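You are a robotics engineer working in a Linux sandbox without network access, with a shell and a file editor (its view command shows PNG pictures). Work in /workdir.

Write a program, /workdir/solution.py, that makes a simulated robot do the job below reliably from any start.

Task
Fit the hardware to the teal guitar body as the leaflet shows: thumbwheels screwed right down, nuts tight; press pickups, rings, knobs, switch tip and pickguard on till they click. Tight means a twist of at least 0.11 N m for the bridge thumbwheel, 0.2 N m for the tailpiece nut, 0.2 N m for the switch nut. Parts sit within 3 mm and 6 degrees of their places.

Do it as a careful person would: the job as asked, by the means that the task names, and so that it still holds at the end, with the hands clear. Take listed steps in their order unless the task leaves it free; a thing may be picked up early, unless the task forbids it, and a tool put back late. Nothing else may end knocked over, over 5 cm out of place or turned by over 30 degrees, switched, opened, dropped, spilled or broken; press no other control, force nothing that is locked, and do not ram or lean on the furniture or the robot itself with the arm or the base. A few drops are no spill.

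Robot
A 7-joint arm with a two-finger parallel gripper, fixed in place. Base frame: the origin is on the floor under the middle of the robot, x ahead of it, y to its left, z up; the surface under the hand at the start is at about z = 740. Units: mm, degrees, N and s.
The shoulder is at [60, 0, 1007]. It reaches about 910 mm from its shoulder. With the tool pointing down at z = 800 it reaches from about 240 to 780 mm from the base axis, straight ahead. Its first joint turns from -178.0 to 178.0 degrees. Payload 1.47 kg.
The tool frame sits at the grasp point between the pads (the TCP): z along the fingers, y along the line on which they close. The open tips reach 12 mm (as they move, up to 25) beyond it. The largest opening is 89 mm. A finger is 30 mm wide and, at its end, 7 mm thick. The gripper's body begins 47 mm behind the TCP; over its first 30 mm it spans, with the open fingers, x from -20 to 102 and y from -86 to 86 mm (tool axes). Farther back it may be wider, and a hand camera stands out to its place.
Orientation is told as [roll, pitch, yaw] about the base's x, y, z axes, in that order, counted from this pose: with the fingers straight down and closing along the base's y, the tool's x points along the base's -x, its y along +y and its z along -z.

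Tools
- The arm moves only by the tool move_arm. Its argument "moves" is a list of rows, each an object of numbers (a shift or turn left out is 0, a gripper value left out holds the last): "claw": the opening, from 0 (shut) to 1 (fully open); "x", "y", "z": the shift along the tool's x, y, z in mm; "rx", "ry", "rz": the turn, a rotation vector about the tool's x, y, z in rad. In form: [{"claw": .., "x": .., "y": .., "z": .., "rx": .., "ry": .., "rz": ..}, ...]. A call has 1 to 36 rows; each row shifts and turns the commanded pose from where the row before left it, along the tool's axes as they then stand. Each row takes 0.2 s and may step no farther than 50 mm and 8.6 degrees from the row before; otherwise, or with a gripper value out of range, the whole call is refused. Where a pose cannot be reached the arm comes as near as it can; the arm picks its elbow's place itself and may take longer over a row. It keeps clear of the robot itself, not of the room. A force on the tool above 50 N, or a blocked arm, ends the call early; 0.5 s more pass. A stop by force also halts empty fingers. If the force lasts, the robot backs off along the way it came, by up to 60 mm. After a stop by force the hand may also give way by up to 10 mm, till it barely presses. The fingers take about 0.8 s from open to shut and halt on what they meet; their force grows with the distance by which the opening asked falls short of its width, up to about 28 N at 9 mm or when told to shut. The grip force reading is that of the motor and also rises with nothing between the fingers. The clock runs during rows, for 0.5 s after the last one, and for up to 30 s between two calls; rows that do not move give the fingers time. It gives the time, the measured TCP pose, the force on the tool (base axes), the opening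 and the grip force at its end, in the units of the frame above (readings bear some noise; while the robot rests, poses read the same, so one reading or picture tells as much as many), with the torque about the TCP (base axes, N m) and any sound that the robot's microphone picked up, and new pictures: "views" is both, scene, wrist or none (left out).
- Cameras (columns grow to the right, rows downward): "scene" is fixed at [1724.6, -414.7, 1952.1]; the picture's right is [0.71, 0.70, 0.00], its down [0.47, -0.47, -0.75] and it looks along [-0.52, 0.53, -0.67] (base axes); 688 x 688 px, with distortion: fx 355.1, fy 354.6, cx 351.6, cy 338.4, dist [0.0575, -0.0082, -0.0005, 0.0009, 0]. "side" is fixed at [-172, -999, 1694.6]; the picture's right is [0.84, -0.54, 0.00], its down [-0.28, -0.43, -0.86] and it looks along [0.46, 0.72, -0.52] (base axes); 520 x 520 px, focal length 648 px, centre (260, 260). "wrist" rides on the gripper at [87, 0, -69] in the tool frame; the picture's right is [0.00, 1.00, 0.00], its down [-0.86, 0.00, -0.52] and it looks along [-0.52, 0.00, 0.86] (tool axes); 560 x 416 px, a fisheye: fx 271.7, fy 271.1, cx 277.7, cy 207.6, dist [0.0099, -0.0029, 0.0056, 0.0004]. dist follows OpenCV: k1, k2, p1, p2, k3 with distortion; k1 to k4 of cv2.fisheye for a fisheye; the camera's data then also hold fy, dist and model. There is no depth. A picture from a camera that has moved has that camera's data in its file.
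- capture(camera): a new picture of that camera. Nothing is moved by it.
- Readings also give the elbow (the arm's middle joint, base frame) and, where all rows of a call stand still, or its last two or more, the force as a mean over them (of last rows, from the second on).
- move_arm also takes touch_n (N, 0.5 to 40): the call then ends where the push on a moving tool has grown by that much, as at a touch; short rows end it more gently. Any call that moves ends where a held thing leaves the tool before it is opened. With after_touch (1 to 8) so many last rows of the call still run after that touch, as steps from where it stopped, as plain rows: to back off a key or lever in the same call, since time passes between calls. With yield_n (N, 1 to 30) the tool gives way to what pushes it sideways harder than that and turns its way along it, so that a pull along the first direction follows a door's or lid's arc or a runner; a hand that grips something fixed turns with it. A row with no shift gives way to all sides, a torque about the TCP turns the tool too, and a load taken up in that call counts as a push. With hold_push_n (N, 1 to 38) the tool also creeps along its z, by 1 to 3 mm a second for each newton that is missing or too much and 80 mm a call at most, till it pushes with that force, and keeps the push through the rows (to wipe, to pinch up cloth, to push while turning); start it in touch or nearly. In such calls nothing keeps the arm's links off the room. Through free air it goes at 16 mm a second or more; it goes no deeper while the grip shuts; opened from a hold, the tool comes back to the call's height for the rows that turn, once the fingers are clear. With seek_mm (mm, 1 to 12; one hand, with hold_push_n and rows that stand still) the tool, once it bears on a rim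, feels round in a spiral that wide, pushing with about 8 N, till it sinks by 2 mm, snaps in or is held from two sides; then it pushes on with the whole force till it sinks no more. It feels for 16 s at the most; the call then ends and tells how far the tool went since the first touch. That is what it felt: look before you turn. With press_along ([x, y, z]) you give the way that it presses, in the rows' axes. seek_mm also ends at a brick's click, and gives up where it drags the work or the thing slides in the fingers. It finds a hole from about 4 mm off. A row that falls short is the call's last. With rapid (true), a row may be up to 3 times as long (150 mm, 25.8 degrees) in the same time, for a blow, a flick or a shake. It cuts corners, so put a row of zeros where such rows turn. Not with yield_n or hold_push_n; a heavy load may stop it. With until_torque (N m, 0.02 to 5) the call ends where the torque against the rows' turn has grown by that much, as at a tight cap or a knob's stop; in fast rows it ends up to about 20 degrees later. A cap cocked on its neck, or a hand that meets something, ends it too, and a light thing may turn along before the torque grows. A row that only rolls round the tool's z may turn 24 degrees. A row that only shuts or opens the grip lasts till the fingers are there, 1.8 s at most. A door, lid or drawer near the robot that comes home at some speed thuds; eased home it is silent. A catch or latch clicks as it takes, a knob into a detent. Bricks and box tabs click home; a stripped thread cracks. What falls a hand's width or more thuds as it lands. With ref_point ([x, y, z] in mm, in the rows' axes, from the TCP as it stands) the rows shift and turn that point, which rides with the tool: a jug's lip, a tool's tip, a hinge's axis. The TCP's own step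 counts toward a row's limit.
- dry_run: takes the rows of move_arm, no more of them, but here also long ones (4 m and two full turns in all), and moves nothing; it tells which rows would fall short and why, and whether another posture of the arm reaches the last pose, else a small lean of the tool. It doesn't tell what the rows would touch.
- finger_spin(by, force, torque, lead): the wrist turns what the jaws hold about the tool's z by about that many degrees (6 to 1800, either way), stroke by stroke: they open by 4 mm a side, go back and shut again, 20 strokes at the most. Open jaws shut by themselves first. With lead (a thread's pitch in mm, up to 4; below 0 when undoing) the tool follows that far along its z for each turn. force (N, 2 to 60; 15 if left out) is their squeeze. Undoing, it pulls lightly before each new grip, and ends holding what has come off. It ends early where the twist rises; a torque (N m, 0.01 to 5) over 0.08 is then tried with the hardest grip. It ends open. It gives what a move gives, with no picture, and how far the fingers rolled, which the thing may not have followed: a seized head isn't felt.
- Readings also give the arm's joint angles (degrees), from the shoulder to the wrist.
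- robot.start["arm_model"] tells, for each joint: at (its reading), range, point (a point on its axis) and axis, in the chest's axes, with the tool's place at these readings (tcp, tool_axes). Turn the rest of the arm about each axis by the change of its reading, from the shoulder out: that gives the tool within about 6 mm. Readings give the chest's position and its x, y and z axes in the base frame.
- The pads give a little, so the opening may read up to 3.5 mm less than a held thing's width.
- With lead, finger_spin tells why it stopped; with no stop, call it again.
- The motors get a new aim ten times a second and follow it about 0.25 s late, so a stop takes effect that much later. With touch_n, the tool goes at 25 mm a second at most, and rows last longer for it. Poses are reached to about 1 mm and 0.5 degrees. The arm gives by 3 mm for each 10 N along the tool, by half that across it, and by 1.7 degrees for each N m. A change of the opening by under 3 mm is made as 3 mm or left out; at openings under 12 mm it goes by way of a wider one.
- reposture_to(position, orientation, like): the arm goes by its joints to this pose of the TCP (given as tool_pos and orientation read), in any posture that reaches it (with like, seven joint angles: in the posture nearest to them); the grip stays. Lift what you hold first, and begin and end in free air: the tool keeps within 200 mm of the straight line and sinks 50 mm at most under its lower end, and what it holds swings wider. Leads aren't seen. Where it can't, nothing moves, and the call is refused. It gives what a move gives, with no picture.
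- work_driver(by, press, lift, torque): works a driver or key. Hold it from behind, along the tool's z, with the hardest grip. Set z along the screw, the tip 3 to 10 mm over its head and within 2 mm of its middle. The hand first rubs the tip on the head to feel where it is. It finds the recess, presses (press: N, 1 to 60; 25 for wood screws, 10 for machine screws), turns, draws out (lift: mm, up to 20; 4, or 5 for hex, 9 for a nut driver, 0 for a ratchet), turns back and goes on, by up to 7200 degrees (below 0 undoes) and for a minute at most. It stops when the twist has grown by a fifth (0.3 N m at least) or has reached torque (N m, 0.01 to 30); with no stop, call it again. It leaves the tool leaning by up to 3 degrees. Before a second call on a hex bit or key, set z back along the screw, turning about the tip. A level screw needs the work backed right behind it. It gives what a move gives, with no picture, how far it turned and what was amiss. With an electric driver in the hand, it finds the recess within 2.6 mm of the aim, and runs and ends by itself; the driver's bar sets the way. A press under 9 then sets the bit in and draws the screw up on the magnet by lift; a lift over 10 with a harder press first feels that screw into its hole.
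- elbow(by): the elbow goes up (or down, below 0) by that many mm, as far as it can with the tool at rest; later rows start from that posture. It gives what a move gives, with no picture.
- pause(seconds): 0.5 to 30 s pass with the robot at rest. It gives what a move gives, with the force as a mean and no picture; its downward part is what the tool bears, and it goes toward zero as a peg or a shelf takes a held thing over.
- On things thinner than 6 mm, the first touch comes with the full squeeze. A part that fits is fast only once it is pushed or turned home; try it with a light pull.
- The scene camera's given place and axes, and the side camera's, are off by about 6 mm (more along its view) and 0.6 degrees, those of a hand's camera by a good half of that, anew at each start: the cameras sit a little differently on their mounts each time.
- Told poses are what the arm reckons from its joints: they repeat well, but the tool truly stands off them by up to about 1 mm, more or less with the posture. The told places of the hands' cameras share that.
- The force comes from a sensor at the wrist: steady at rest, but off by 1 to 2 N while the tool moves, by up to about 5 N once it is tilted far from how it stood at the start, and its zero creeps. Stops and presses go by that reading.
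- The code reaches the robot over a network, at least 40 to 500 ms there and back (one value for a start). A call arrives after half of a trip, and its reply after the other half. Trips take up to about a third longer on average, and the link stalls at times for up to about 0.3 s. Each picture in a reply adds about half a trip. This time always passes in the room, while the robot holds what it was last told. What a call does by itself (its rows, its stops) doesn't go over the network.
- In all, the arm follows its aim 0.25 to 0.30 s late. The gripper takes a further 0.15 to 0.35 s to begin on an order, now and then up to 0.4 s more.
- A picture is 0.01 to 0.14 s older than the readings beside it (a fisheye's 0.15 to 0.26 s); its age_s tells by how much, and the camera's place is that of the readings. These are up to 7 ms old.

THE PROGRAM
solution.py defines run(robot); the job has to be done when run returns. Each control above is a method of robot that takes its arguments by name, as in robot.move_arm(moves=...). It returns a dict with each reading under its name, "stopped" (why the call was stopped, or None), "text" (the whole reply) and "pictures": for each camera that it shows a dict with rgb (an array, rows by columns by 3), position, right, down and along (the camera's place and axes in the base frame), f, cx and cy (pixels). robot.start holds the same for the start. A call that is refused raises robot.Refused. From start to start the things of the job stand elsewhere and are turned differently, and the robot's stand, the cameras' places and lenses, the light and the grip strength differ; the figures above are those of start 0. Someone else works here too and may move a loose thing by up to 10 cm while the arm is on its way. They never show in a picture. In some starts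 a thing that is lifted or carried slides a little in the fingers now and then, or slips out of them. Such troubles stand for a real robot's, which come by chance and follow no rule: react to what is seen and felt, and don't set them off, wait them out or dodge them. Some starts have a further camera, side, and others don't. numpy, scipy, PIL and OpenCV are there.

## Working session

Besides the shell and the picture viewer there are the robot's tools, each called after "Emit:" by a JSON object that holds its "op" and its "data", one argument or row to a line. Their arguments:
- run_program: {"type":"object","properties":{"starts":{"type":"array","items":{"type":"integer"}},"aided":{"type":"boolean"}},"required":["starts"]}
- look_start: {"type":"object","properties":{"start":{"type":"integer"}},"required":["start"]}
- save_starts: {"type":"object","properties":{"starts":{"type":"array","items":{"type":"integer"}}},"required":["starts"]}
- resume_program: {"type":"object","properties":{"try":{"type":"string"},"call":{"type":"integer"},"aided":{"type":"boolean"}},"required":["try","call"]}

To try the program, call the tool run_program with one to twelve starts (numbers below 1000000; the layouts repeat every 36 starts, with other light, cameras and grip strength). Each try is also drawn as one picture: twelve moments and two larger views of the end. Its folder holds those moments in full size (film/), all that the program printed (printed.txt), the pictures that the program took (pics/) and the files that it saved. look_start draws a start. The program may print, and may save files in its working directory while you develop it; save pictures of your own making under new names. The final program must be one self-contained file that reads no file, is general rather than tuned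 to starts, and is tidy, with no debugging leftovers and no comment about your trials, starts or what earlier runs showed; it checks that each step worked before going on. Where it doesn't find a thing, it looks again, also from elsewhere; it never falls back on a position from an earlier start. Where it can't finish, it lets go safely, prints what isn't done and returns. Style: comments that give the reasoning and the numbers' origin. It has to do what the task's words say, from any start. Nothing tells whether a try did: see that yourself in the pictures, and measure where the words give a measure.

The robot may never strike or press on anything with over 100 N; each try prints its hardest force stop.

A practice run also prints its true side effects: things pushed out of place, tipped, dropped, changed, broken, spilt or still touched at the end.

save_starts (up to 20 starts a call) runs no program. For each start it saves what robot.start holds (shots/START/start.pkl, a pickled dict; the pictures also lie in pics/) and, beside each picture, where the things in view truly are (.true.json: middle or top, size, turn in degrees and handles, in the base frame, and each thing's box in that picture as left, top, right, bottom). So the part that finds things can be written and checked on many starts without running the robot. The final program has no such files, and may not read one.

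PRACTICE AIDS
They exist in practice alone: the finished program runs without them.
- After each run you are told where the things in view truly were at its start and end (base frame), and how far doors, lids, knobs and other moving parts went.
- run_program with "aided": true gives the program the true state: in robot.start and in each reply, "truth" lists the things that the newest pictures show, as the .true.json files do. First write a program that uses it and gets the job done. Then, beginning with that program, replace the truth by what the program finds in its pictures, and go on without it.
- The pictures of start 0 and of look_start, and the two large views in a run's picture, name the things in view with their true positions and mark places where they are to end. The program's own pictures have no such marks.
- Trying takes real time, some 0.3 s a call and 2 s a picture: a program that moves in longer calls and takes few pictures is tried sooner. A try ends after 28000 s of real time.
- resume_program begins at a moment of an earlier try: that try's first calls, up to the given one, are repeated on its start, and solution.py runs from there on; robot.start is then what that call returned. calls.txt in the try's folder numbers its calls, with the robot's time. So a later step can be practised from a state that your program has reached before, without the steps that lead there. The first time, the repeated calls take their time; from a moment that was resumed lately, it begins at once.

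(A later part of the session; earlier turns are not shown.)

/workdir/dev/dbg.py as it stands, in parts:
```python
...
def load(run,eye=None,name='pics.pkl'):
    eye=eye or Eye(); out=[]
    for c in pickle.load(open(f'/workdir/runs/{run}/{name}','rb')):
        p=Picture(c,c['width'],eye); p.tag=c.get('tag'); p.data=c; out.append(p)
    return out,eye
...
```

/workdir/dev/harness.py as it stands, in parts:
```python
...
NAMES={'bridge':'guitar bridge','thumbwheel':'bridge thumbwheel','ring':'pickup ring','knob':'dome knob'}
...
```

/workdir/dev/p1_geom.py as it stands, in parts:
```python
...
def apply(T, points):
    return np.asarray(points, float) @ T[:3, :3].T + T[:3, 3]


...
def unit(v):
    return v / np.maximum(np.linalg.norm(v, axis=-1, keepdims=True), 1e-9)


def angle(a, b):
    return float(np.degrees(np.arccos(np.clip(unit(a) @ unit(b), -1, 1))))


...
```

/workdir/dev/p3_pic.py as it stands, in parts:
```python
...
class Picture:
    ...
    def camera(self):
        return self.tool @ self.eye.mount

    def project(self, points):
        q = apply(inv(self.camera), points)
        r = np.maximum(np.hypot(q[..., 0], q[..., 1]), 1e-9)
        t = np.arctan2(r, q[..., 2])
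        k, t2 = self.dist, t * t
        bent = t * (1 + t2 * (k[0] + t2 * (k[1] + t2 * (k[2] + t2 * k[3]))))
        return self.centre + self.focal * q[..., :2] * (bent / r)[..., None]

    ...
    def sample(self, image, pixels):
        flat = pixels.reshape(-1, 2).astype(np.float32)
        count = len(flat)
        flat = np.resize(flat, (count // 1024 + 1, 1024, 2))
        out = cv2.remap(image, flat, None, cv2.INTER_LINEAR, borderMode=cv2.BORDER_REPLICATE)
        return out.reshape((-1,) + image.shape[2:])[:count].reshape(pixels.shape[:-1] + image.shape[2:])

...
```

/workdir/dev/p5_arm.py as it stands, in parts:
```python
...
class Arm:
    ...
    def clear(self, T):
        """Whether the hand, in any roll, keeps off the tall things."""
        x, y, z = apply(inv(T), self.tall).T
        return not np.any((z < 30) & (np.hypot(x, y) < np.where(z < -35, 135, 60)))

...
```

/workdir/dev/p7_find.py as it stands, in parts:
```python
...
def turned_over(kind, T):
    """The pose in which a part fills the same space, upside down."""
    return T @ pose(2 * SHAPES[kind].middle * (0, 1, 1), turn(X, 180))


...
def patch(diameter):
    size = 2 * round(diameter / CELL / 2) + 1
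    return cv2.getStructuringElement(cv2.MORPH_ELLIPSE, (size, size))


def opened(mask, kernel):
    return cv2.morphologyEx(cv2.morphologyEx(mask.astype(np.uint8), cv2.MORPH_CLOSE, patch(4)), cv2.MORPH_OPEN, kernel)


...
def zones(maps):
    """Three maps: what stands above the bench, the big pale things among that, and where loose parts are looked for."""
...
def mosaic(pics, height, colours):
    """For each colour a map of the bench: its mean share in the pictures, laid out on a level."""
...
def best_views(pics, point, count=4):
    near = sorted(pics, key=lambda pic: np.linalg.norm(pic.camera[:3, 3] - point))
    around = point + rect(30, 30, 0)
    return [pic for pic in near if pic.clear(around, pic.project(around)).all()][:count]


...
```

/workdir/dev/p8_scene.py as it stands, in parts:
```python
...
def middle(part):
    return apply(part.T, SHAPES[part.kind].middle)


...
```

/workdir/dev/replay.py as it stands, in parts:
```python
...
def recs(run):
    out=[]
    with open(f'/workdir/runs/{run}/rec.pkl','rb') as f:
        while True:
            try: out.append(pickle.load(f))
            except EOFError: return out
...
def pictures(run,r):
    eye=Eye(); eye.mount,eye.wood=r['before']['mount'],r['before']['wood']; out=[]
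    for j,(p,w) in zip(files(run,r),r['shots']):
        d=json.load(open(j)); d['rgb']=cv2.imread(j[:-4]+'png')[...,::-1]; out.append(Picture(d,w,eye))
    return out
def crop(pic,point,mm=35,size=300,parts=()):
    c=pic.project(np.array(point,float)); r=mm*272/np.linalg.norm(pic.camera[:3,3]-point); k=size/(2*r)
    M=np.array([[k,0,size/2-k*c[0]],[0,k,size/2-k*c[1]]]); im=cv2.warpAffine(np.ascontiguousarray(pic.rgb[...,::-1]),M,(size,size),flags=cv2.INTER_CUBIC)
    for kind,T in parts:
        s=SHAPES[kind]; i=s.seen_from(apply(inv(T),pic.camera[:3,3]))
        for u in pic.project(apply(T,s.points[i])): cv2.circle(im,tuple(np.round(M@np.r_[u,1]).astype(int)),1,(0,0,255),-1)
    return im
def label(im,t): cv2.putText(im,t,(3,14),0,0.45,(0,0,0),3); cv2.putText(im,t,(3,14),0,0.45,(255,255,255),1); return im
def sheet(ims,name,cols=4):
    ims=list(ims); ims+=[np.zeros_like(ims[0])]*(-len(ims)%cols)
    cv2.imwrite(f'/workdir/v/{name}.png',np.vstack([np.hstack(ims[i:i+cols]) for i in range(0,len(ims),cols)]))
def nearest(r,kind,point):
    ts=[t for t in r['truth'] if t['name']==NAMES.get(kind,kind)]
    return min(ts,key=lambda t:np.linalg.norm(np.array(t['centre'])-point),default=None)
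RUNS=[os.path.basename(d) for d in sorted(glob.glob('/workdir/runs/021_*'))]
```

View /workdir/v/cords.png

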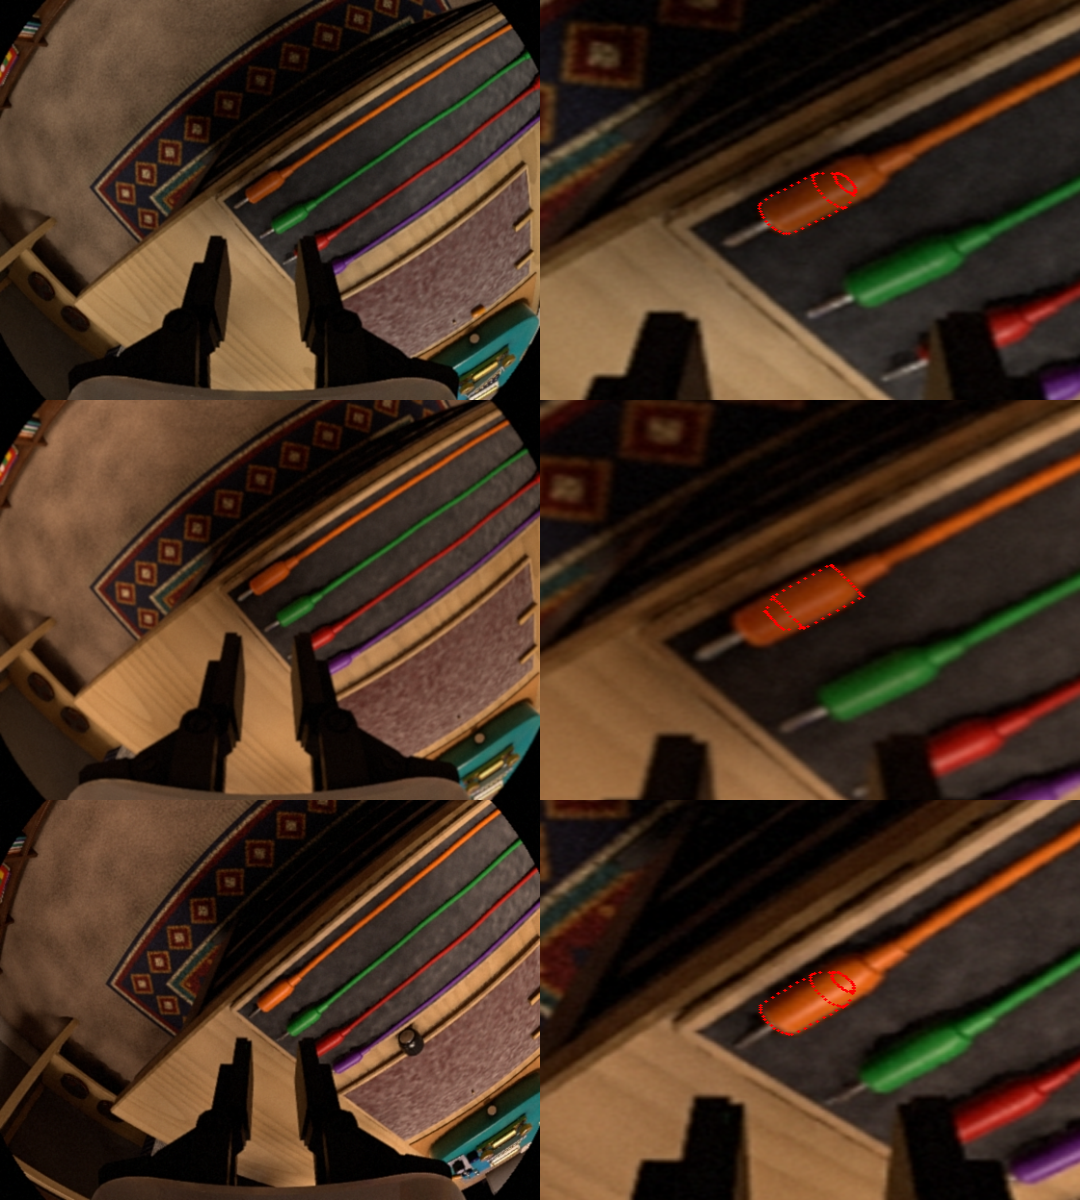

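```bash
cd /workdir/dev; cat > /tmp/a.py <<'E'
from replay import *
good=collections.defaultdict(list); bad=[]; none=[]
for run in RUNS:
    for r in recs(run):
        if r['what']!='close': continue
        P0=Part(*r['part'])
        if r['result']:
            P=Part(*r['result']); t=nearest(r,P.kind,middle(P))
            d=np.linalg.norm(np.array(t['centre'])-middle(P)) if t else 999
            if d<6: good[P.kind].append((P.quality,P.hue,d,abs((t.get('tilt') or 0)-angle(P.T[:3,2],Z))))
            else: bad.append((run[-3:],r['n'],P.kind,middle(P).round().tolist(),round(angle(P.T[:3,2],Z)),round(P.quality,2),round(P.hue,2),round(d), t and t.get('tilt')))
        else:
            t=nearest(r,P0.kind,middle(P0)); d=np.linalg.norm(np.array(t['centre'])-middle(P0)) if t else 999
            if d<25: none.append((run[-3:],r['n'],P0.kind,middle(P0).round().tolist(),round(d),[round(v) for v in t['centre']],t.get('tilt')))
for k,v in good.items():
    v=np.array(v); print(k,len(v),'q',np.percentile(v[:,0],[0,3,10,50]),'hue',np.percentile(v[:,1],[0,5,50]),'d',np.percentile(v[:,2],[50,90,100]),'tilt err',np.percentile(v[:,3],[50,90,97]))
print(len(bad))
seen=set()
for b in bad:
    key=(b[0],b[2],tuple(np.round(np.array(b[3])/15)))
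    if key not in seen: print(*b)
    seen.add(key)
print('none',len(none))
for b in none: print(*b)
E
python - < /tmp/a.py
```

```text
thumbwheel 92 q [0.56 0.6  0.62 0.71] hue [0.35 0.36 0.94] d [0.78 1.21 2.19] tilt err [  4.36 179.21 179.68]
tailpiece 67 q [0.49 0.51 0.55 0.63] hue [0.52 0.66 0.85] d [0.83 1.34 2.79] tilt err [0.94 2.71 3.58]
bridge 26 q [0.59 0.61 0.62 0.68] hue [0.58 0.6  0.76] d [0.87 1.13 1.25] tilt err [0.59 1.72 1.97]
tailpiece nut 83 q [0.51 0.53 0.58 0.67] hue [0.46 0.55 0.82] d [0.93 1.6  1.96] tilt err [1.88 4.35 5.55]
bridge pickup 49 q [0.48 0.54 0.59 0.64] hue [0.75 0.86 0.92] d [1.07 1.5  1.72] tilt err [  0.31 171.72 171.83]
middle pickup 54 q [0.48 0.5  0.53 0.61] hue [0.78 0.81 0.97] d [1.   1.64 2.17] tilt err [0.23 0.66 0.89]
neck pickup 45 q [0.51 0.51 0.53 0.64] hue [0.78 0.81 0.93] d [1.22 1.58 2.65] tilt err [0.3  0.71 0.96]
ring 85 q [0.42 0.46 0.5  0.63] hue [0.43 0.49 0.68] d [1.18 1.62 3.69] tilt err [  0.32 179.47 179.71]
control plate 33 q [0.66 0.67 0.74 0.77] hue [0.78 0.91 0.94] d [1.14 1.59 1.96] tilt err [0.7  1.47 2.02]
switch nut 48 q [0.44 0.48 0.53 0.66] hue [0.54 0.67 0.94] d [0.76 1.21 1.37] tilt err [  5.42 178.23 179.15]
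knob 53 q [0.47 0.48 0.5  0.65] hue [0.64 0.66 0.83] d [0.88 1.34 2.02] tilt err [0.83 2.22 2.61]
switch tip 52 q [0.49 0.5  0.53 0.64] hue [0.58 0.81 0.93] d [0.95 1.54 1.73] tilt err [1.48 2.8  4.43]
234
468 2518 knob [393.0, 319.0, 749.0] 1 0.74 0.76 139 0
468 3011 switch tip [495.0, 603.0, 754.0] 79 0.48 0.83 336 90
468 3188 switch tip [448.0, 113.0, 747.0] 90 0.49 0.84 254 90
468 3538 switch tip [300.0, 35.0, 746.0] 88 0.47 0.99 183 0
468 3621 switch tip [359.0, -53.0, 746.0] 91 0.52 0.86 142 0
468 3766 switch tip [309.0, -86.0, 746.0] 87 0.53 0.96 202 0
468 3798 switch tip [388.0, 38.0, 746.0] 87 0.5 0.96 96 0
468 3879 switch tip [384.0, -234.0, 746.0] 86 0.47 0.96 270 0
468 3968 pickguard [701.0, -328.0, 762.0] 1 0.7 1.0 999 None
468 4041 pickguard [670.0, -326.0, 758.0] 18 0.78 1.0 999 None
468 4258 pickguard [690.0, -328.0, 758.0] 18 0.78 1.0 999 None
468 4457 pickguard [388.0, 35.0, 749.0] 0 0.65 1.0 999 None
469 1302 tailpiece [314.0, -136.0, 748.0] 178 0.59 0.8 999 None
469 1358 tailpiece [345.0, 14.0, 748.0] 179 0.47 0.9 999 None
469 1435 tailpiece [353.0, -215.0, 748.0] 179 0.6 0.91 999 None
469 1669 tailpiece [315.0, -20.0, 748.0] 180 0.67 0.94 999 None
469 1747 tailpiece [358.0, -229.0, 748.0] 178 0.61 0.94 999 None
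469 2269 tailpiece [351.0, -73.0, 748.0] 177 0.64 0.86 999 None
469 2420 tailpiece [352.0, -218.0, 749.0] 179 0.61 0.91 999 None
469 4689 control plate [568.0, 159.0, 771.0] 19 0.47 0.86 26 19
469 4793 control plate [584.0, 166.0, 770.0] 18 0.47 0.86 26 18
469 4819 control plate [355.0, -72.0, 742.0] 0 0.58 0.88 16 0
469 5137 knob [549.0, 226.0, 758.0] 1 0.6 0.96 187 0
469 5210 knob [516.0, 43.0, 799.0] 1 0.66 0.98 339 0
469 5593 knob [506.0, 36.0, 800.0] 2 0.65 0.98 345 0
469 5721 knob [502.0, 34.0, 799.0] 1 0.65 0.97 346 0
469 6070 knob [470.0, 11.0, 793.0] 2 0.55 0.95 37 0
469 6447 knob [462.0, 5.0, 793.0] 2 0.54 0.97 37 0
469 6695 pickguard [702.0, -427.0, 762.0] 0 0.69 1.0 999 None
469 6770 pickguard [700.0, -433.0, 762.0] 0 0.71 1.0 999 None
470 1343 ring [379.0, -165.0, 745.0] 0 0.61 0.81 999 None
470 2376 knob [538.0, 302.0, 758.0] 1 0.55 0.82 167 0
470 2448 knob [530.0, 220.0, 754.0] 1 0.48 0.77 91 0
470 2492 knob [538.0, 364.0, 758.0] 2 0.52 0.91 227 0
470 2735 switch tip [502.0, 601.0, 754.0] 82 0.43 0.96 559 90
470 2821 switch tip [406.0, -6.0, 746.0] 92 0.46 0.99 174 90
470 2924 switch tip [333.0, 103.0, 746.0] 97 0.42 0.97 244 90
470 2955 switch tip [349.0, -120.0, 746.0] 80 0.4 0.91 277 90
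470 3034 switch tip [439.0, 60.0, 746.0] 92 0.44 0.97 135 90
470 3208 switch tip [344.0, -130.0, 746.0] 78 0.44 0.85 287 90
470 3287 switch tip [346.0, 76.0, 746.0] 90 0.48 0.99 226 90
470 3451 switch tip [339.0, 153.0, 748.0] 71 0.35 0.71 254 90
470 3515 switch tip [366.0, 130.0, 748.0] 86 0.42 0.97 220 90
470 3682 pickguard [701.0, -330.0, 763.0] 4 0.62 1.0 999 None
470 3755 pickguard [534.0, -72.0, 797.0] 2 0.64 1.0 999 None
471 617 bridge [768.0, -326.0, 755.0] 98 0.35 0.89 444 90
471 1209 bridge [768.0, -320.0, 755.0] 97 0.34 0.87 441 90
471 3217 knob [474.0, 318.0, 749.0] 1 0.8 0.72 109 0
471 3289 knob [570.0, 142.0, 801.0] 0 0.78 0.95 311 0
471 3448 knob [584.0, 320.0, 758.0] 1 0.64 0.86 222 0
471 3521 knob [570.0, 63.0, 801.0] 1 0.75 0.99 39 0
471 3808 pickguard [752.0, -327.0, 761.0] 0 0.75 1.0 999 None
471 3880 pickguard [585.0, -70.0, 796.0] 0 0.77 1.0 999 None
473 448 bridge [768.0, -377.0, 756.0] 99 0.35 0.88 525 90
473 516 bridge [807.0, 60.0, 787.0] 92 0.4 0.84 409 90
473 669 bridge [805.0, 56.0, 788.0] 104 0.44 0.89 407 90
473 2689 neck pickup [664.0, -107.0, 798.0] 2 0.38 0.93 8 19
473 4827 switch nut [362.0, -286.0, 745.0] 4 0.72 0.89 999 None
473 5465 knob [462.0, 249.0, 750.0] 1 0.81 0.74 173 0
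473 5537 knob [374.0, 188.0, 749.0] 1 0.79 0.69 278 0
473 5661 knob [588.0, 315.0, 758.0] 0 0.68 0.95 137 166
473 6405 pickguard [753.0, -380.0, 762.0] 0 0.78 1.0 999 None
473 6586 bridge [770.0, -383.0, 757.0] 100 0.36 0.89 530 90
473 6712 pickguard [485.0, -107.0, 796.0] 1 0.77 1.0 999 None
475 581 tailpiece [695.0, 143.0, 752.0] 179 0.33 0.59 27 25
475 2291 knob [471.0, 269.0, 750.0] 1 0.81 0.64 174 89
475 2362 knob [686.0, -41.0, 808.0] 74 0.44 0.94 430 89
475 2443 knob [595.0, -1.0, 795.0] 7 0.59 0.99 382 89
475 2485 knob [600.0, 253.0, 758.0] 1 0.72 0.83 126 89
475 2556 knob [595.0, 34.0, 797.0] 1 0.38 0.93 347 89
475 3528 switch tip [546.0, 503.0, 754.0] 83 0.49 0.87 578 104
475 3607 switch tip [362.0, -28.0, 746.0] 89 0.51 0.93 190 104
475 3699 switch tip [318.0, -49.0, 745.0] 93 0.48 0.84 229 104
475 3896 switch tip [371.0, 49.0, 746.0] 92 0.52 0.98 215 104
475 3976 switch tip [332.0, -24.0, 745.0] 83 0.47 1.0 220 104
475 4004 switch tip [402.0, -123.0, 746.0] 91 0.49 0.98 154 104
475 4065 switch tip [401.0, -102.0, 747.0] 87 0.5 0.95 149 104
475 4230 switch tip [373.0, 196.0, 746.0] 86 0.55 0.95 321 104
475 4465 pickguard [752.0, -429.0, 762.0] 0 0.75 1.0 999 None
475 4537 pickguard [567.0, -147.0, 794.0] 13 0.7 0.99 999 None
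475 4557 pickguard [557.0, -147.0, 794.0] 22 0.74 1.0 999 None
475 4682 pickguard [506.0, -146.0, 746.0] 172 0.77 1.0 999 None
476 2579 knob [417.0, 366.0, 750.0] 0 0.75 0.65 265 0
476 2650 knob [519.0, 86.0, 801.0] 2 0.59 0.93 40 0
476 2687 knob [539.0, 364.0, 759.0] 1 0.68 0.85 243 0
476 3061 pickguard [701.0, -329.0, 762.0] 0 0.69 1.0 999 None
476 3185 pickguard [550.0, -100.0, 795.0] 18 0.66 1.0 999 None
477 699 tailpiece [352.0, -72.0, 748.0] 178 0.64 0.91 999 None
477 777 tailpiece [352.0, 19.0, 748.0] 179 0.65 0.95 999 None
477 806 tailpiece [365.0, -136.0, 748.0] 178 0.35 0.57 999 None
477 884 tailpiece [411.0, -110.0, 748.0] 176 0.63 0.81 999 None
477 912 tailpiece [356.0, -10.0, 749.0] 171 0.34 0.41 49 180
477 989 tailpiece [355.0, -58.0, 748.0] 177 0.62 0.93 999 None
477 1224 tailpiece [372.0, -55.0, 748.0] 176 0.63 0.95 999 None
477 1624 bridge [605.0, 49.0, 799.0] 165 0.42 0.92 307 90
477 3197 switch nut [348.0, -22.0, 744.0] 3 0.65 0.94 999 None
477 3387 knob [411.0, 201.0, 750.0] 2 0.75 0.68 124 0
477 3459 knob [506.0, 50.0, 801.0] 1 0.74 0.95 307 0
477 3634 knob [549.0, 189.0, 758.0] 2 0.58 0.82 189 0
477 3708 knob [505.0, -30.0, 801.0] 1 0.73 0.98 40 0
477 3895 pickguard [701.0, -428.0, 762.0] 0 0.74 1.0 999 None
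477 3969 pickguard [519.0, -163.0, 796.0] 1 0.74 1.0 999 None
478 585 tailpiece [282.0, -40.0, 748.0] 180 0.54 0.79 999 None
478 820 tailpiece [351.0, -163.0, 748.0] 178 0.57 0.85 999 None
478 897 tailpiece [352.0, -71.0, 749.0] 177 0.57 0.8 999 None
478 1053 tailpiece [352.0, -184.0, 748.0] 178 0.58 0.93 999 None
478 3098 knob [381.0, 263.0, 749.0] 3 0.7 0.83 203 90
478 3171 knob [518.0, 98.0, 801.0] 2 0.62 0.98 339 90
478 3213 knob [416.0, 316.0, 750.0] 2 0.76 0.81 140 90
478 3286 knob [519.0, 58.0, 801.0] 2 0.64 0.99 378 90
478 3801 pickguard [701.0, -378.0, 762.0] 3 0.65 1.0 999 None
478 3924 pickguard [533.0, -110.0, 802.0] 4 0.65 1.0 999 None
488 1496 neck pickup [546.0, -292.0, 766.0] 88 0.37 0.8 6 0
488 2214 knob [528.0, 239.0, 757.0] 2 0.54 0.93 133 0
488 2286 knob [511.0, 204.0, 749.0] 178 0.57 0.88 124 0
488 2304 knob [335.0, 203.0, 749.0] 179 0.63 0.84 75 0
488 2335 knob [357.0, -1.0, 751.0] 90 0.61 0.85 252 0
488 2367 knob [361.0, 117.0, 750.0] 1 0.78 0.74 135 0
488 2926 pickguard [701.0, -378.0, 762.0] 1 0.69 0.97 999 None
488 3104 pickguard [542.0, -117.0, 797.0] 2 0.68 1.0 999 None
497 656 tailpiece [398.0, 59.0, 749.0] 178 0.7 0.85 999 None
497 812 tailpiece [282.0, 36.0, 749.0] 178 0.66 0.97 999 None
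497 1190 tailpiece [431.0, 1.0, 749.0] 177 0.67 0.88 999 None
497 1344 tailpiece [397.0, 71.0, 749.0] 177 0.64 0.88 999 None
497 4514 switch nut [613.0, -639.0, 757.0] 62 0.41 0.44 709 180
497 5764 pickguard [701.0, -278.0, 762.0] 0 0.78 1.0 999 None
497 5835 pickguard [530.0, -48.0, 794.0] 19 0.73 1.0 999 None
497 6065 pickguard [519.0, -99.0, 774.0] 46 0.73 1.0 999 None
501 2330 knob [403.0, 209.0, 750.0] 1 0.81 0.67 187 90
501 2402 knob [350.0, 223.0, 751.0] 89 0.65 0.86 202 90
501 2431 knob [380.0, 141.0, 749.0] 1 0.82 0.66 259 90
501 2645 knob [537.0, 246.0, 758.0] 0 0.68 0.89 243 0
501 2716 knob [508.0, -15.0, 796.0] 89 0.51 0.98 50 0
501 2746 knob [355.0, 157.0, 752.0] 89 0.64 0.8 188 0
501 2775 knob [352.0, 280.0, 749.0] 1 0.84 0.72 293 0
501 3119 pickguard [702.0, -428.0, 762.0] 2 0.69 1.0 999 None
501 3193 pickguard [458.0, -158.0, 796.0] 1 0.76 1.0 999 None
none 12
469 130 thumbwheel [590.0, -57.0, 776.0] 1 [590, -58, 776] 0
469 399 thumbwheel [591.0, -57.0, 776.0] 1 [590, -58, 776] 0
469 497 thumbwheel [590.0, -57.0, 776.0] 1 [590, -58, 776] 0
469 546 thumbwheel [590.0, -58.0, 776.0] 1 [590, -58, 776] 0
469 595 thumbwheel [591.0, -57.0, 776.0] 1 [590, -58, 776] 0
469 4548 control plate [592.0, 141.0, 778.0] 15 [578, 136, 778] 19
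469 4640 control plate [576.0, 137.0, 767.0] 11 [578, 136, 778] 19
471 524 bridge [398.0, -79.0, 786.0] 3 [398, -81, 784] 90
473 397 bridge [400.0, -0.0, 783.0] 2 [402, -1, 784] 90
477 1491 bridge [352.0, -126.0, 784.0] 1 [352, -125, 784] 90
497 1592 bridge [352.0, -0.0, 784.0] 4 [352, -4, 784] 90
501 1694 control plate [580.0, 114.0, 788.0] 20 [600, 111, 788] 27
```

```bash
cd /workdir; cat > dev/sumlog.py <<'E'
"per part: duration, troubles"
import sys,re,glob,collections
for f in sorted(glob.glob(f'/workdir/runs/{sys.argv[1]}*/log.txt')):
    run=f.split('/')[-2]; cur=None; out=[]
    def flush(t):
        if cur and (cur['fail'] or t-cur['t']>float(sys.argv[2]) ):
            c=collections.Counter(cur['tr'])
            out.append(f"  #{cur['n']} {cur['kind']} {t-cur['t']}s {'FAILED '+cur['fail'] if cur['fail'] else 'ok'} | "+'; '.join(f'{v}x {k}' for k,v in c.items()))
    t=0
    for l in open(f):
        m=re.match(r'#(\d+) t(\d+) (.*)',l)
        if not m: continue
        n,t,s=int(m[1]),int(m[2]),m[3]
        if s.startswith('====='): flush(t); cur=dict(n=n,t=t,kind=s[6:].split(' real')[0],tr=[],fail='')
        elif s.startswith('TROUBLE') and 'on purpose' not in s: cur['tr'].append(s[8:].replace('the ','').replace(cur['kind'],'~')[:40])
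        elif s.startswith('FAILED'): cur['fail']=s[8+len(cur['kind']):].replace('the ','').replace(cur['kind'],'~')[:30]
        elif s.startswith('FLIPPED'): cur['tr'].append('FLIP')
    flush(t); print(run,t,'s'); print('\n'.join(out))
E
python dev/sumlog.py 021 700
```

```text
021_start468 8280 s
  #110 thumbwheel 979s FAILED ~ doesn't get home | 10x ~ can't be taken as it lies
  #2797 knob 346s FAILED no loose ~ is found | 
  #3003 switch tip 1696s FAILED ~ doesn't get home | 5x fingers don't get round ~; 2x ~ can't be taken as it lies; 1x part slipped out of fingers; 1x hand met something on its way down
  #3959 pickguard 1020s ok | 6x fingers didn't close on ~'s sides; 1x part slipped out of fingers
021_start469 10717 s
  #441 thumbwheel 768s FAILED ~ doesn't get home | 10x ~ can't be taken as it lies
  #1036 tailpiece 2209s ok | 1x arm finds no way to a pose; 2x ~ doesn't come to stand upright; 1x part slipped out of fingers
  #2831 bridge pickup 1698s FAILED ~ doesn't get home | 1x part slipped out of fingers; 9x ~ doesn't go on
  #4915 switch nut 902s ok | 1x FLIP; 1x ~ doesn't get tight
  #5128 knob 938s FAILED ~ doesn't get home | 8x ~ is stuck; 1x ~ doesn't go on
  #5967 knob 824s ok | 7x ~ is stuck; 1x fingers don't get round ~
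021_start470 5662 s
  #1973 switch nut 382s FAILED no loose ~ is found | 
  #2593 switch tip 1631s FAILED ~ doesn't get home | 3x fingers don't get round ~; 5x hand met something on its way down; 1x fingers didn't close on ~'s sides
021_start471 6331 s
  #387 bridge 2272s FAILED ~ doesn't get home | 9x ~ can't be taken as it lies
021_start473 12887 s
  #359 bridge 957s FAILED ~ doesn't get home | 10x ~ can't be taken as it lies
  #1144 bridge pickup 1204s FAILED ~ doesn't get home | 9x hand met something on its way down
  #1865 middle pickup 1227s FAILED ~ doesn't get home | 9x hand met something on its way down; 1x part slipped out of fingers
  #2576 neck pickup 1167s FAILED ~ doesn't get home | 8x hand met something on its way down; 1x fingers didn't close on ~'s sides
  #3389 ring 1176s FAILED ~ doesn't get home | 7x hand met something on its way down; 2x fingers don't get round ~
  #4065 control plate 1059s FAILED ~ doesn't get home | 9x fingers didn't close on ~'s sides
  #4698 switch nut 2406s FAILED ~ doesn't get home | 1x FLIP; 1x fingers don't get round ~; 9x ~ isn't between fingers
  #5696 knob 1086s ok | 5x ~ can't be taken as it lies; 1x ~ is no longer where it was; 1x fingers don't get round ~
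021_start475 7797 s
  #2476 knob 804s FAILED ~ doesn't get home | 1x ~ doesn't go on; 7x ~ can't be taken as it lies; 1x fingers don't get round ~
  #3010 knob 582s FAILED ~ doesn't get home | 10x ~ can't be taken as it lies
  #3416 switch tip 1558s FAILED ~ doesn't get home | 4x hand met something on its way down; 4x fingers don't get round ~; 1x ~ can't be taken as it lies
  #4457 pickguard 830s FAILED ~ doesn't get home | 3x fingers didn't close on ~'s sides; 6x ~ can't be taken as it lies
021_start476 6534 s
  #110 thumbwheel 904s FAILED ~ doesn't get home | 10x ~ can't be taken as it lies
  #2088 control plate 397s FAILED no loose ~ is found | 
  #2678 knob 346s FAILED no loose ~ is found | 
  #3052 pickguard 1118s FAILED ~ doesn't get home | 9x fingers didn't close on ~'s sides
021_start477 6835 s
  #241 tailpiece 1648s ok | 1x ~ is no longer where it was; 2x hand met something on its way down
  #1311 bridge 935s FAILED no loose ~ is found | 2x part slipped out of fingers; 2x fingers didn't close on ~'s sides
  #3060 switch nut 1363s ok | 1x FLIP; 1x ~ isn't between fingers; 1x ~ doesn't get tight
021_start478 6997 s
  #382 tailpiece 1775s ok | 2x arm finds no way to a pose; 1x hand met something on its way down; 1x ~ doesn't come to stand upright; 1x part slipped out of fingers
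  #1598 tailpiece nut 875s FAILED ~ doesn't get home | 9x ~ can't be taken as it lies
021_start488 5651 s
  #110 thumbwheel 894s FAILED ~ doesn't get home | 10x ~ can't be taken as it lies
021_start497 10549 s
  #375 tailpiece 1733s ok | 2x part slipped out of fingers; 1x ~ is no longer where it was; 1x ~ doesn't come to stand upright
  #1556 bridge 242s FAILED no loose ~ is found | 
  #1765 tailpiece nut 484s FAILED no loose ~ is found | 2x hand met something on its way down; 1x part slipped out of fingers
  #2200 middle pickup 1053s FAILED ~ doesn't get home | 10x hand met something on its way down
  #2888 neck pickup 1159s FAILED ~ doesn't get home | 9x hand met something on its way down
  #3963 switch nut 1802s FAILED ~ doesn't get home | 1x FLIP; 4x hand met something on its way down; 1x part slipped out of fingers; 1x fingers don't get round ~; 3x ~ isn't between fingers; 1x ~ can't be taken as it lies
  #5051 switch tip 1149s FAILED ~ doesn't get home | 10x hand met something on its way down
  #5756 pickguard 1007s FAILED no loose ~ is found | 3x fingers didn't close on ~'s sides; 1x hand met something on its way down
021_start501 6283 s
  #1551 control plate 377s FAILED no loose ~ is found | 1x fingers didn't close on ~'s sides
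  #1827 switch nut 2321s FAILED ~ doesn't get home | 1x FLIP; 10x ~ isn't between fingers
```

```bash
cd /workdir/dev; cat > /tmp/a.py <<'E'
from replay import *
ims=[]
cases=[('469',595),('469',5593),('469',6070),('475',2556),('473',5700),('478',1900),('470',2727),('475',3528),('468',2996),('470',2200),('476',2300),('476',2900),('501',1800),('477',1624),('497',6300),('475',4682)]
for k,n in cases:
    run='021_start'+k
    rs=[r for r in recs(run) if r['what'] in ('close','lost')]
    if (k,n) in [('470',2727),('475',3528)]:
        rs=[r for r in recs(run) if r['what']=='survey']; r=min(rs,key=lambda r:abs(r['n']-n)); t=nearest(r,'switch tip',np.zeros(3)); p=np.array(t['centre']); pics=best_views(pictures(run,r),p); what='tip'; parts=[]
    else:
        r=min(rs,key=lambda r:abs(r['n']-n)); pics=pictures(run,r)
        if r['what']=='lost': p=np.array(r['at']['centre']); what='lost '+r['kind']; parts=[]
        else: P=Part(*(r['result'] or r['part'])); p=middle(P); what=P.kind; parts=[]
    print(k,r['n'],what,p.round(), apply(inv(r['before']['B']),p).round())
    ims.append(label(crop(pics[0],p,65,270,parts),f'{k} {r["n"]} {what}'))
sheet(ims,'cases',4)
E
python - < /tmp/a.py
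```

```text
469 595 thumbwheel [591. -57. 776.] [-23.  17.  -8.]
469 5593 knob [506.  36. 800.] [-94. 117.  15.]
469 6070 knob [470.  11. 793.] [-124.   99.    8.]
475 2556 knob [595.  34. 797.] [-64. 110.  13.]
473 5705 knob [535. 190. 751.] [-75. 203. -33.]
478 1892 tailpiece nut [663. 202. 748.] [ 54. 219. -37.]
470 2727 tip [566.  47. 790.] [-47.  22.   5.]
475 3520 tip [541. -74. 791.] [-119.    2.    6.]
468 3003 lost knob [528. 202. 793.] [-85. 163.   8.]
470 2249 lost switch nut [490.  10. 788.] [-123.  -14.    3.]
476 2290 control plate [ 698. -467.  752.] [  67. -482.  -31.]
476 2893 switch tip [498. 482. 747.] [-101.  474.  -39.]
501 1827 lost control plate [600. 111. 788.] [-14. 186.   4.]
477 1624 bridge [605.  49. 799.] [ -9. 124.  15.]
497 6142 pickguard [ 519. -100.  777.] [ -71. -175.   -8.]
475 4682 pickguard [ 506. -146.  746.] [-153.  -70.  -39.]
```

View /workdir/v/cases.png

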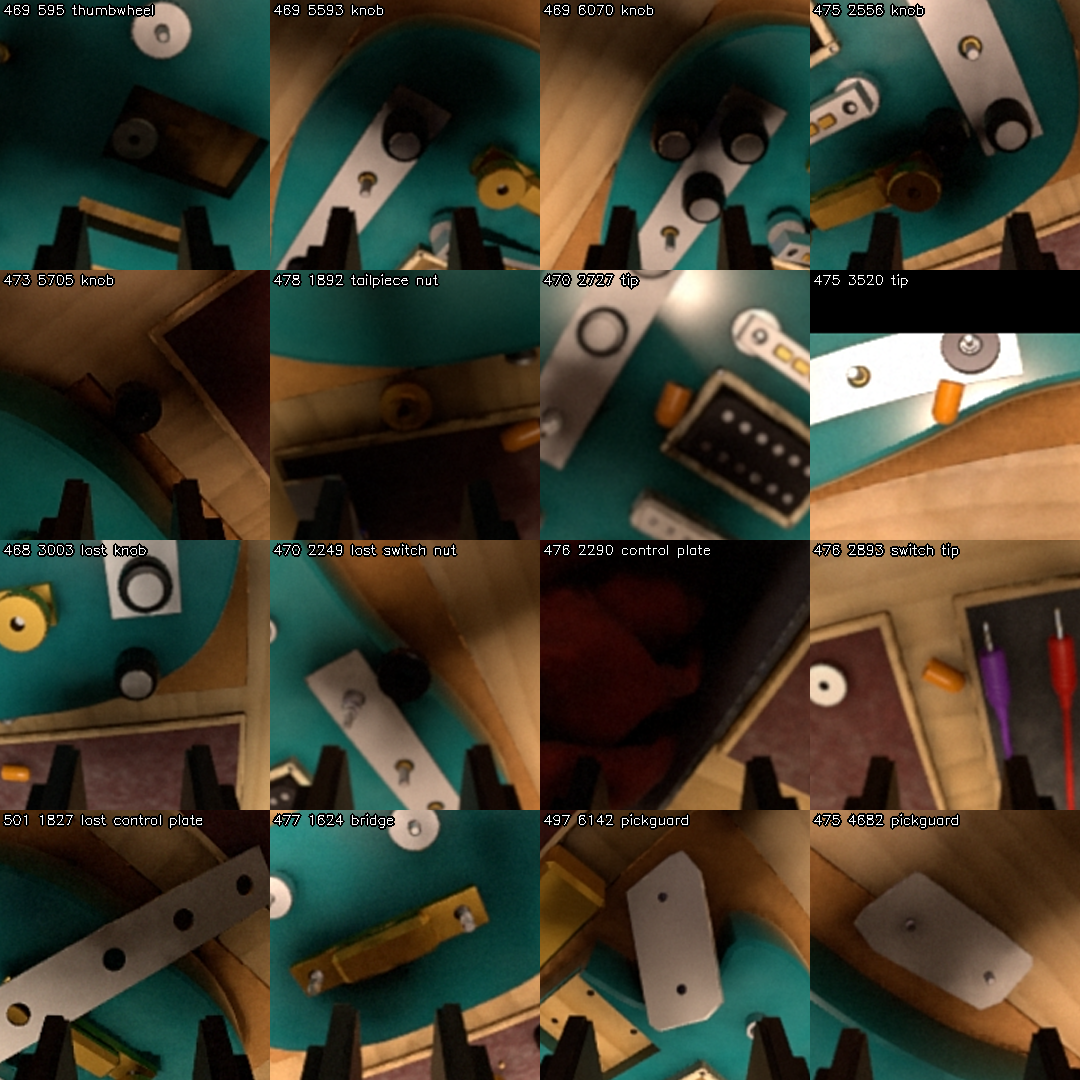

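```bash
cd /workdir/dev; cat > /tmp/a.py <<'E'
from replay import *
ims={0:[],1:[]}; vals={0:[],1:[]}
def heads(pics,T):
    out=[]
    for pic in pics:
        if unit(pic.camera[:3,3]-T[:3,3])@T[:3,2]<0.3: continue
        for sx,sy in itertools.product((1,-1),(1,-1)):
            g=np.array([(dx,dy,0) for dx in (-1,0,1) for dy in (-1,0,1)])*0.7
            P=apply(T,np.r_[g+(38.35*sx,22.4*sy,8.5),[(32*sx,22.4*sy,8.5),(38.35*sx,16*sy,8.5)]])
            px=pic.project(P)
            if not pic.clear(P,px).all(): continue
            t=pic.sample(pic.tint,px)
            out.append(np.r_[t[:9,2].min()-t[9:,2].mean(),t[:9,1].max()-t[9:,1].mean(),t[4]-t[9:].mean(0)])
    return np.median(out,0)
for run in RUNS:
    for r in recs(run):
        if r['what']!='close' or not r['result'] or r['result'][0]!='ring': continue
        P=Part(*r['result']); t=nearest(r,'ring',middle(P))
        if not t or np.linalg.norm(t['centre']-middle(P))>5 or 45<t['tilt']<135: continue
        T=P.T if P.T[2,2]>0 else turned_over('ring',P.T); k=int(t['tilt']>90); pics=pictures(run,r)
        v=heads(pics,T); vals[k].append(v)
        if len(ims[k])<4 and (k or len(vals[0])%13==1): ims[k].append(label(crop(pics[0],middle(P),55,270),f'{run[-3:]} {t["tilt"]}'))
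for k in (0,1): print(k,len(vals[k])); print(np.percentile(vals[k],[0,5,50,95,100],axis=0).T)
sheet(ims[0]+ims[1],'rings',4)
E
python - < /tmp/a.py
```

```text
0 61
[[-1.45 -1.35 -0.75 -0.49 -0.39]
 [-0.01  0.02  0.07  0.15  0.17]
 [-0.05 -0.02  0.02  0.12  0.14]
 [-0.15 -0.1   0.02  0.09  0.12]
 [-0.98 -0.93 -0.52 -0.2  -0.09]]
1 16
[[-0.1  -0.08 -0.03  0.07  0.08]
 [-0.    0.    0.02  0.16  0.17]
 [-0.09 -0.07  0.    0.01  0.01]
 [-0.03 -0.01  0.01  0.07  0.13]
 [-0.06 -0.03  0.04  0.2   0.22]]
```

View /workdir/v/rings.png

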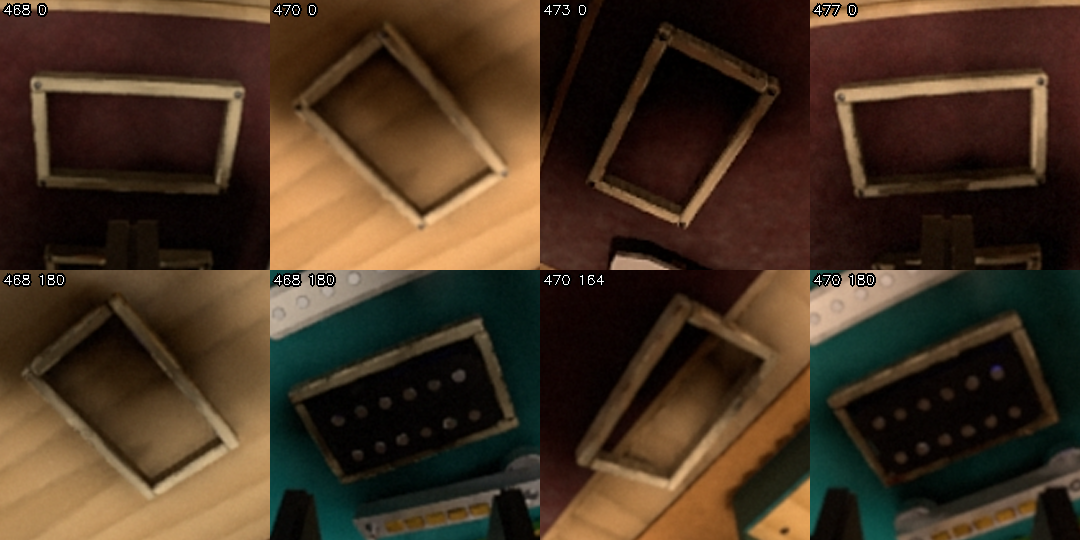

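```bash
cd /workdir/dev; cat > evs.py <<'E'
"which recorded surveys missed things or saw ghosts"
from replay import *
KINDS={NAMES.get(k,k):k for k in SHAPES}
def check(r,after):
    B=after['B']; loose=[Part(*p) for p in after['loose']]
    known=[(p.kind,middle(p)) for p in loose]+[(k,apply(B@D,SHAPES[k].middle)) for k,D in after['fitted']]
    missed=[]; have=collections.Counter(p.kind for p in loose)
    for t in r['truth']:
        k=KINDS.get(t['name'])
        if k and t['centre'][2]>700 and not any(kk==k and np.linalg.norm(m-t['centre'])<10 for kk,m in known): missed.append((k,[round(v) for v in t['centre']],t.get('tilt')))
    ghosts=[]
    for p in loose:
        ts=[t for t in r['truth'] if KINDS.get(t['name'])==p.kind]
        if len(ts)>=COUNTS.get(p.kind,1) and min(np.linalg.norm(middle(p)-t['centre']) for t in ts)>10: ghosts.append((p.kind,middle(p).round().astype(int).tolist(),round(angle(p.T[:3,2],Z)),round(float(p.quality),2),round(p.hue,2)))
    lack=dict(collections.Counter(r['wanted'])-have)
    return missed,ghosts,lack
if __name__=='__main__':
    tot=0
    for run in RUNS:
        seen=set()
        for r in recs(run):
            if r['what']!='survey': continue
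            tot+=1
            missed,ghosts,lack=check(r,r['after'])
            new=[]
            for tag,xs in (('miss',missed),('ghost',ghosts)):
                for x in xs:
                    key=(tag,x[0],tuple(np.round(np.array(x[1])/25)))
                    if key not in seen and (tag=='ghost' or x[0]==r['kind']): new.append((tag,)+x); seen.add(key)
            if r['kind'] in lack and ('lack',r['kind']) not in seen and not any(x[0]=='miss' for x in new): new.append(('lack',r['kind'])); seen.add(('lack',r['kind']))
            if new: print(run[-3:],r['n'],*[' '.join(map(str,x)).replace(', ',',') for x in new],sep=' | ')
    print(tot)
E
python evs.py | cut -c1-200
```

```text
468 | 719 | ghost switch tip [500,605,752] 60 0.52 0.75
468 | 2870 | miss knob [528,202,793] 0
468 | 2912 | lack knob
468 | 3180 | miss switch tip [627,293,754] 90 | ghost switch tip [448,114,746] 101 0.56 0.87
468 | 3530 | miss switch tip [482,18,754] 0 | ghost switch tip [299,35,746] 91 0.59 1.0
468 | 3613 | ghost switch tip [358,-52,746] 84 0.6 0.95
468 | 3758 | ghost switch tip [308,-83,747] 75 0.6 0.95
468 | 3871 | ghost switch tip [384,-233,746] 87 0.56 0.98
469 | 230 | miss thumbwheel [590,-58,776] 0 | ghost thumbwheel [798,-247,747] 28 0.44 1.0
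469 | 4591 | miss control plate [578,136,778] 19
469 | 4633 | ghost control plate [576,137,767] 11 0.46 0.94
469 | 4682 | ghost control plate [568,158,771] 19 0.53 0.89
469 | 4744 | miss control plate [595,143,776] 18
469 | 4786 | ghost control plate [585,166,770] 18 0.56 0.92
470 | 2116 | miss switch nut [490,10,788] 0
470 | 2158 | lack switch nut
470 | 2321 | ghost switch nut [591,63,808] 82 0.45 0.89
470 | 2727 | miss switch tip [566,47,790] 90 | ghost switch tip [495,600,756] 73 0.53 0.73
470 | 2813 | ghost switch tip [405,-7,746] 80 0.46 0.97
470 | 2916 | ghost switch tip [334,105,748] 74 0.51 0.87
470 | 3026 | ghost switch nut [592,62,809] 81 0.49 0.88 | ghost switch tip [440,58,747] 88 0.53 0.72
470 | 3200 | ghost switch tip [343,-131,746] 84 0.56 0.86
470 | 3279 | ghost switch tip [345,74,746] 83 0.56 0.91
470 | 3362 | ghost switch tip [337,67,745] 99 0.51 0.97
470 | 3507 | ghost switch tip [366,130,746] 82 0.55 0.83
470 | 3667 | ghost switch tip [359,125,746] 86 0.53 0.93
471 | 566 | miss bridge [398,-81,784] 90
471 | 608 | ghost bridge [773,-332,755] 55 0.48 0.9
471 | 669 | lack bridge
471 | 847 | ghost bridge [775,-455,749] 107 0.42 0.73
471 | 993 | ghost bridge [755,-455,749] 109 0.43 0.75
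471 | 1097 | ghost bridge [349,615,750] 118 0.46 0.49
471 | 1303 | ghost bridge [788,104,800] 112 0.42 0.74
471 | 2018 | ghost bridge [734,-455,748] 109 0.42 0.75
471 | 2147 | ghost bridge [771,78,811] 131 0.43 0.73
473 | 439 | miss bridge [402,-1,784] 90 | ghost bridge [774,-378,753] 55 0.5 0.89
473 | 509 | ghost bridge [800,60,787] 141 0.5 0.63
473 | 662 | ghost bridge [793,46,790] 119 0.46 0.67
473 | 1972 | ghost bridge [755,-506,747] 113 0.44 0.65
473 | 2126 | ghost bridge [517,22,735] 109 0.5 0.65
473 | 5247 | miss switch nut [485,-22,788] 180 | ghost switch nut [480,-631,755] 54 0.49 0.65
473 | 5299 | ghost switch nut [510,-641,751] 54 0.46 0.87
473 | 5450 | ghost switch nut [557,-629,754] 54 0.43 0.62
473 | 5766 | ghost switch nut [344,-631,753] 13 0.43 0.8
473 | 5941 | ghost switch nut [431,-623,751] 47 0.5 0.67
473 | 6541 | ghost switch nut [510,-637,760] 41 0.45 0.73
473 | 6705 | ghost bridge [731,-509,746] 153 0.43 0.68
475 | 447 | miss tailpiece [688,147,778] 25
475 | 489 | lack tailpiece
475 | 573 | ghost tailpiece [693,146,759] 175 0.44 0.86
475 | 3520 | miss switch tip [541,-74,791] 104 | ghost switch tip [552,506,751] 116 0.51 0.66
475 | 3599 | ghost switch tip [362,-29,747] 73 0.6 0.95
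475 | 3691 | ghost switch tip [318,-49,744] 90 0.61 0.95
475 | 3888 | ghost switch tip [369,49,746] 81 0.62 0.79
475 | 4057 | ghost switch tip [401,-103,745] 82 0.59 0.98
475 | 4222 | ghost switch tip [373,196,745] 89 0.58 0.97
475 | 4387 | miss switch tip [538,-35,790] 90
476 | 2163 | miss control plate [545,138,785] 0 | ghost control plate [351,620,757] 10 0.46 0.43
476 | 2230 | miss control plate [543,128,785] 0 | ghost control plate [315,629,750] 25 0.44 0.53
476 | 2281 | ghost control plate [698,-467,752] 24 0.43 0.84
476 | 2333 | ghost control plate [521,626,759] 23 0.51 0.48
476 | 2751 | miss knob [555,92,798] 90
476 | 2794 | lack knob
477 | 1533 | miss bridge [352,-125,784] 90
477 | 1575 | lack bridge
477 | 1617 | ghost bridge [605,40,805] 92 0.43 0.93
478 | 237 | miss thumbwheel [618,118,788] 0 | ghost thumbwheel [276,-622,755] 64 0.43 0.47
478 | 289 | ghost thumbwheel [420,-634,749] 68 0.46 0.74
478 | 3447 | miss knob [491,3,793] 0
478 | 3489 | lack knob
488 | 2656 | miss knob [471,114,753] 0
497 | 1634 | miss bridge [352,-4,784] 90
497 | 1676 | lack bridge
497 | 1941 | miss tailpiece nut [595,586,758] 39
497 | 1983 | lack tailpiece nut
497 | 4243 | ghost bridge [784,-424,723] 155 0.43 0.69
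497 | 4395 | miss switch nut [513,59,791] 180 | ghost switch nut [514,60,808] 60 0.45 0.95 | ghost bridge [725,-279,753] 52 0.46 0.91
497 | 4505 | miss switch nut [505,61,791] 180 | ghost switch nut [605,-628,753] 32 0.43 0.87
497 | 4557 | lack switch nut
497 | 4599 | ghost switch nut [504,59,802] 38 0.43 1.0
497 | 5974 | lack pickguard
501 | 1625 | miss control plate [580,114,788] 26
501 | 1736 | miss control plate [600,111,788] 27
501 | 1778 | lack control plate
602
```

```bash
cd /workdir/dev; cat > /tmp/a.py <<'E'
from replay import *
ims=[]
for run in RUNS[::3]:
    r=[r for r in recs(run) if r['what']=='survey'][0]; pics=pictures(run,r); B=r['after']['B']
    pts=np.dstack([GRID,np.full(GRID.shape[:2],752.)]); acc=np.zeros(GRID.shape[:2]+(3,)); cnt=np.zeros(GRID.shape[:2])
    for pic in pics:
        rays=pic.camera[:3,3]-pts; seen=np.hypot(rays[...,0],rays[...,1])<1.3*rays[...,2]; px=pic.project(pts[seen]); c=pic.clear(pts[seen],px); seen[seen]=c
        w=(300/np.linalg.norm(rays[seen],axis=1))**3; cnt[seen]+=w; acc[seen]+=w[:,None]*pic.sample(pic.rgb,px[c])
    im=np.clip(1.5*acc/np.maximum(cnt,1e-3)[...,None],0,255).astype(np.uint8)[...,::-1].copy()
    maps,_=mosaic(pics,TRAY+4,set(COLOURS.values())|{"wood","teal","felt"}); raised,bulky,free=zones(maps)
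    cs,_=cv2.findContours(free.astype(np.uint8),cv2.RETR_LIST,cv2.CHAIN_APPROX_NONE); cv2.drawContours(im,cs,-1,(0,255,0),1)
    felt=opened(maps['felt']>0.5,patch(20))>0
    print(run,B[:2,3].round(),round(np.degrees(np.arctan2(B[1,0],B[0,0]))),'felt',(GRID[felt]-B[:2,3]).min(0).round(),(GRID[felt]-B[:2,3]).max(0).round())
    ims.append(im)
sheet(ims,'mos',2)
import glob,json
P=[]
for f in glob.glob('/workdir/shots/*/pics/*.true.json'):
    d=json.load(open(f)); d=d if isinstance(d,list) else d.get('things',d)
    b=[t for t in d if t['name']=='guitar body']
    if b: P+=[(t['name'],)+tuple(np.subtract(t['centre'],b[0]['centre'])[:2].round()) for t in d if 'centre' in t]
P=sorted(set(P),key=lambda p:p[2]); print(len(P),P[:4],P[-4:]); P.sort(key=lambda p:p[1]); print(P[:3],P[-3:])
E
python - < /tmp/a.py
```

```text
021_start468 [612.  39.] -1 felt [-146. -633.] [204. 419.]
021_start471 [664.  26.] 0 felt [-148. -616.] [206. 430.]
021_start476 [614.  25.] 0 felt [-146. -665.] [212. 431.]
021_start488 [621. -21.] 0 felt [-155. -603.] [199. 427.]
386 [('neck pickup', np.float64(-206.0), np.float64(-450.0)), ('neck pickup', np.float64(-264.0), np.float64(-449.0)), ('neck pickup', np.float64(-165.0), np.float64(-449.0)), ('neck pickup', np.float64(-242.0), np.float64(-444.0))] [('switch tip', np.float64(-1.0), np.float64(458.0)), ('switch tip', np.float64(-111.0), np.float64(460.0)), ('tailpiece nut', np.float64(-102.0), np.float64(462.0)), ('dome knob', np.float64(-155.0), np.float64(465.0))]
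[('neck pickup', np.float64(-295.0), np.float64(-289.0)), ('neck pickup', np.float64(-291.0), np.float64(-298.0)), ('dome knob', np.float64(-284.0), np.float64(403.0))] [('control plate', np.float64(121.0), np.float64(348.0)), ('control plate', np.float64(121.0), np.float64(349.0)), ('control plate', np.float64(129.0), np.float64(357.0))]
```

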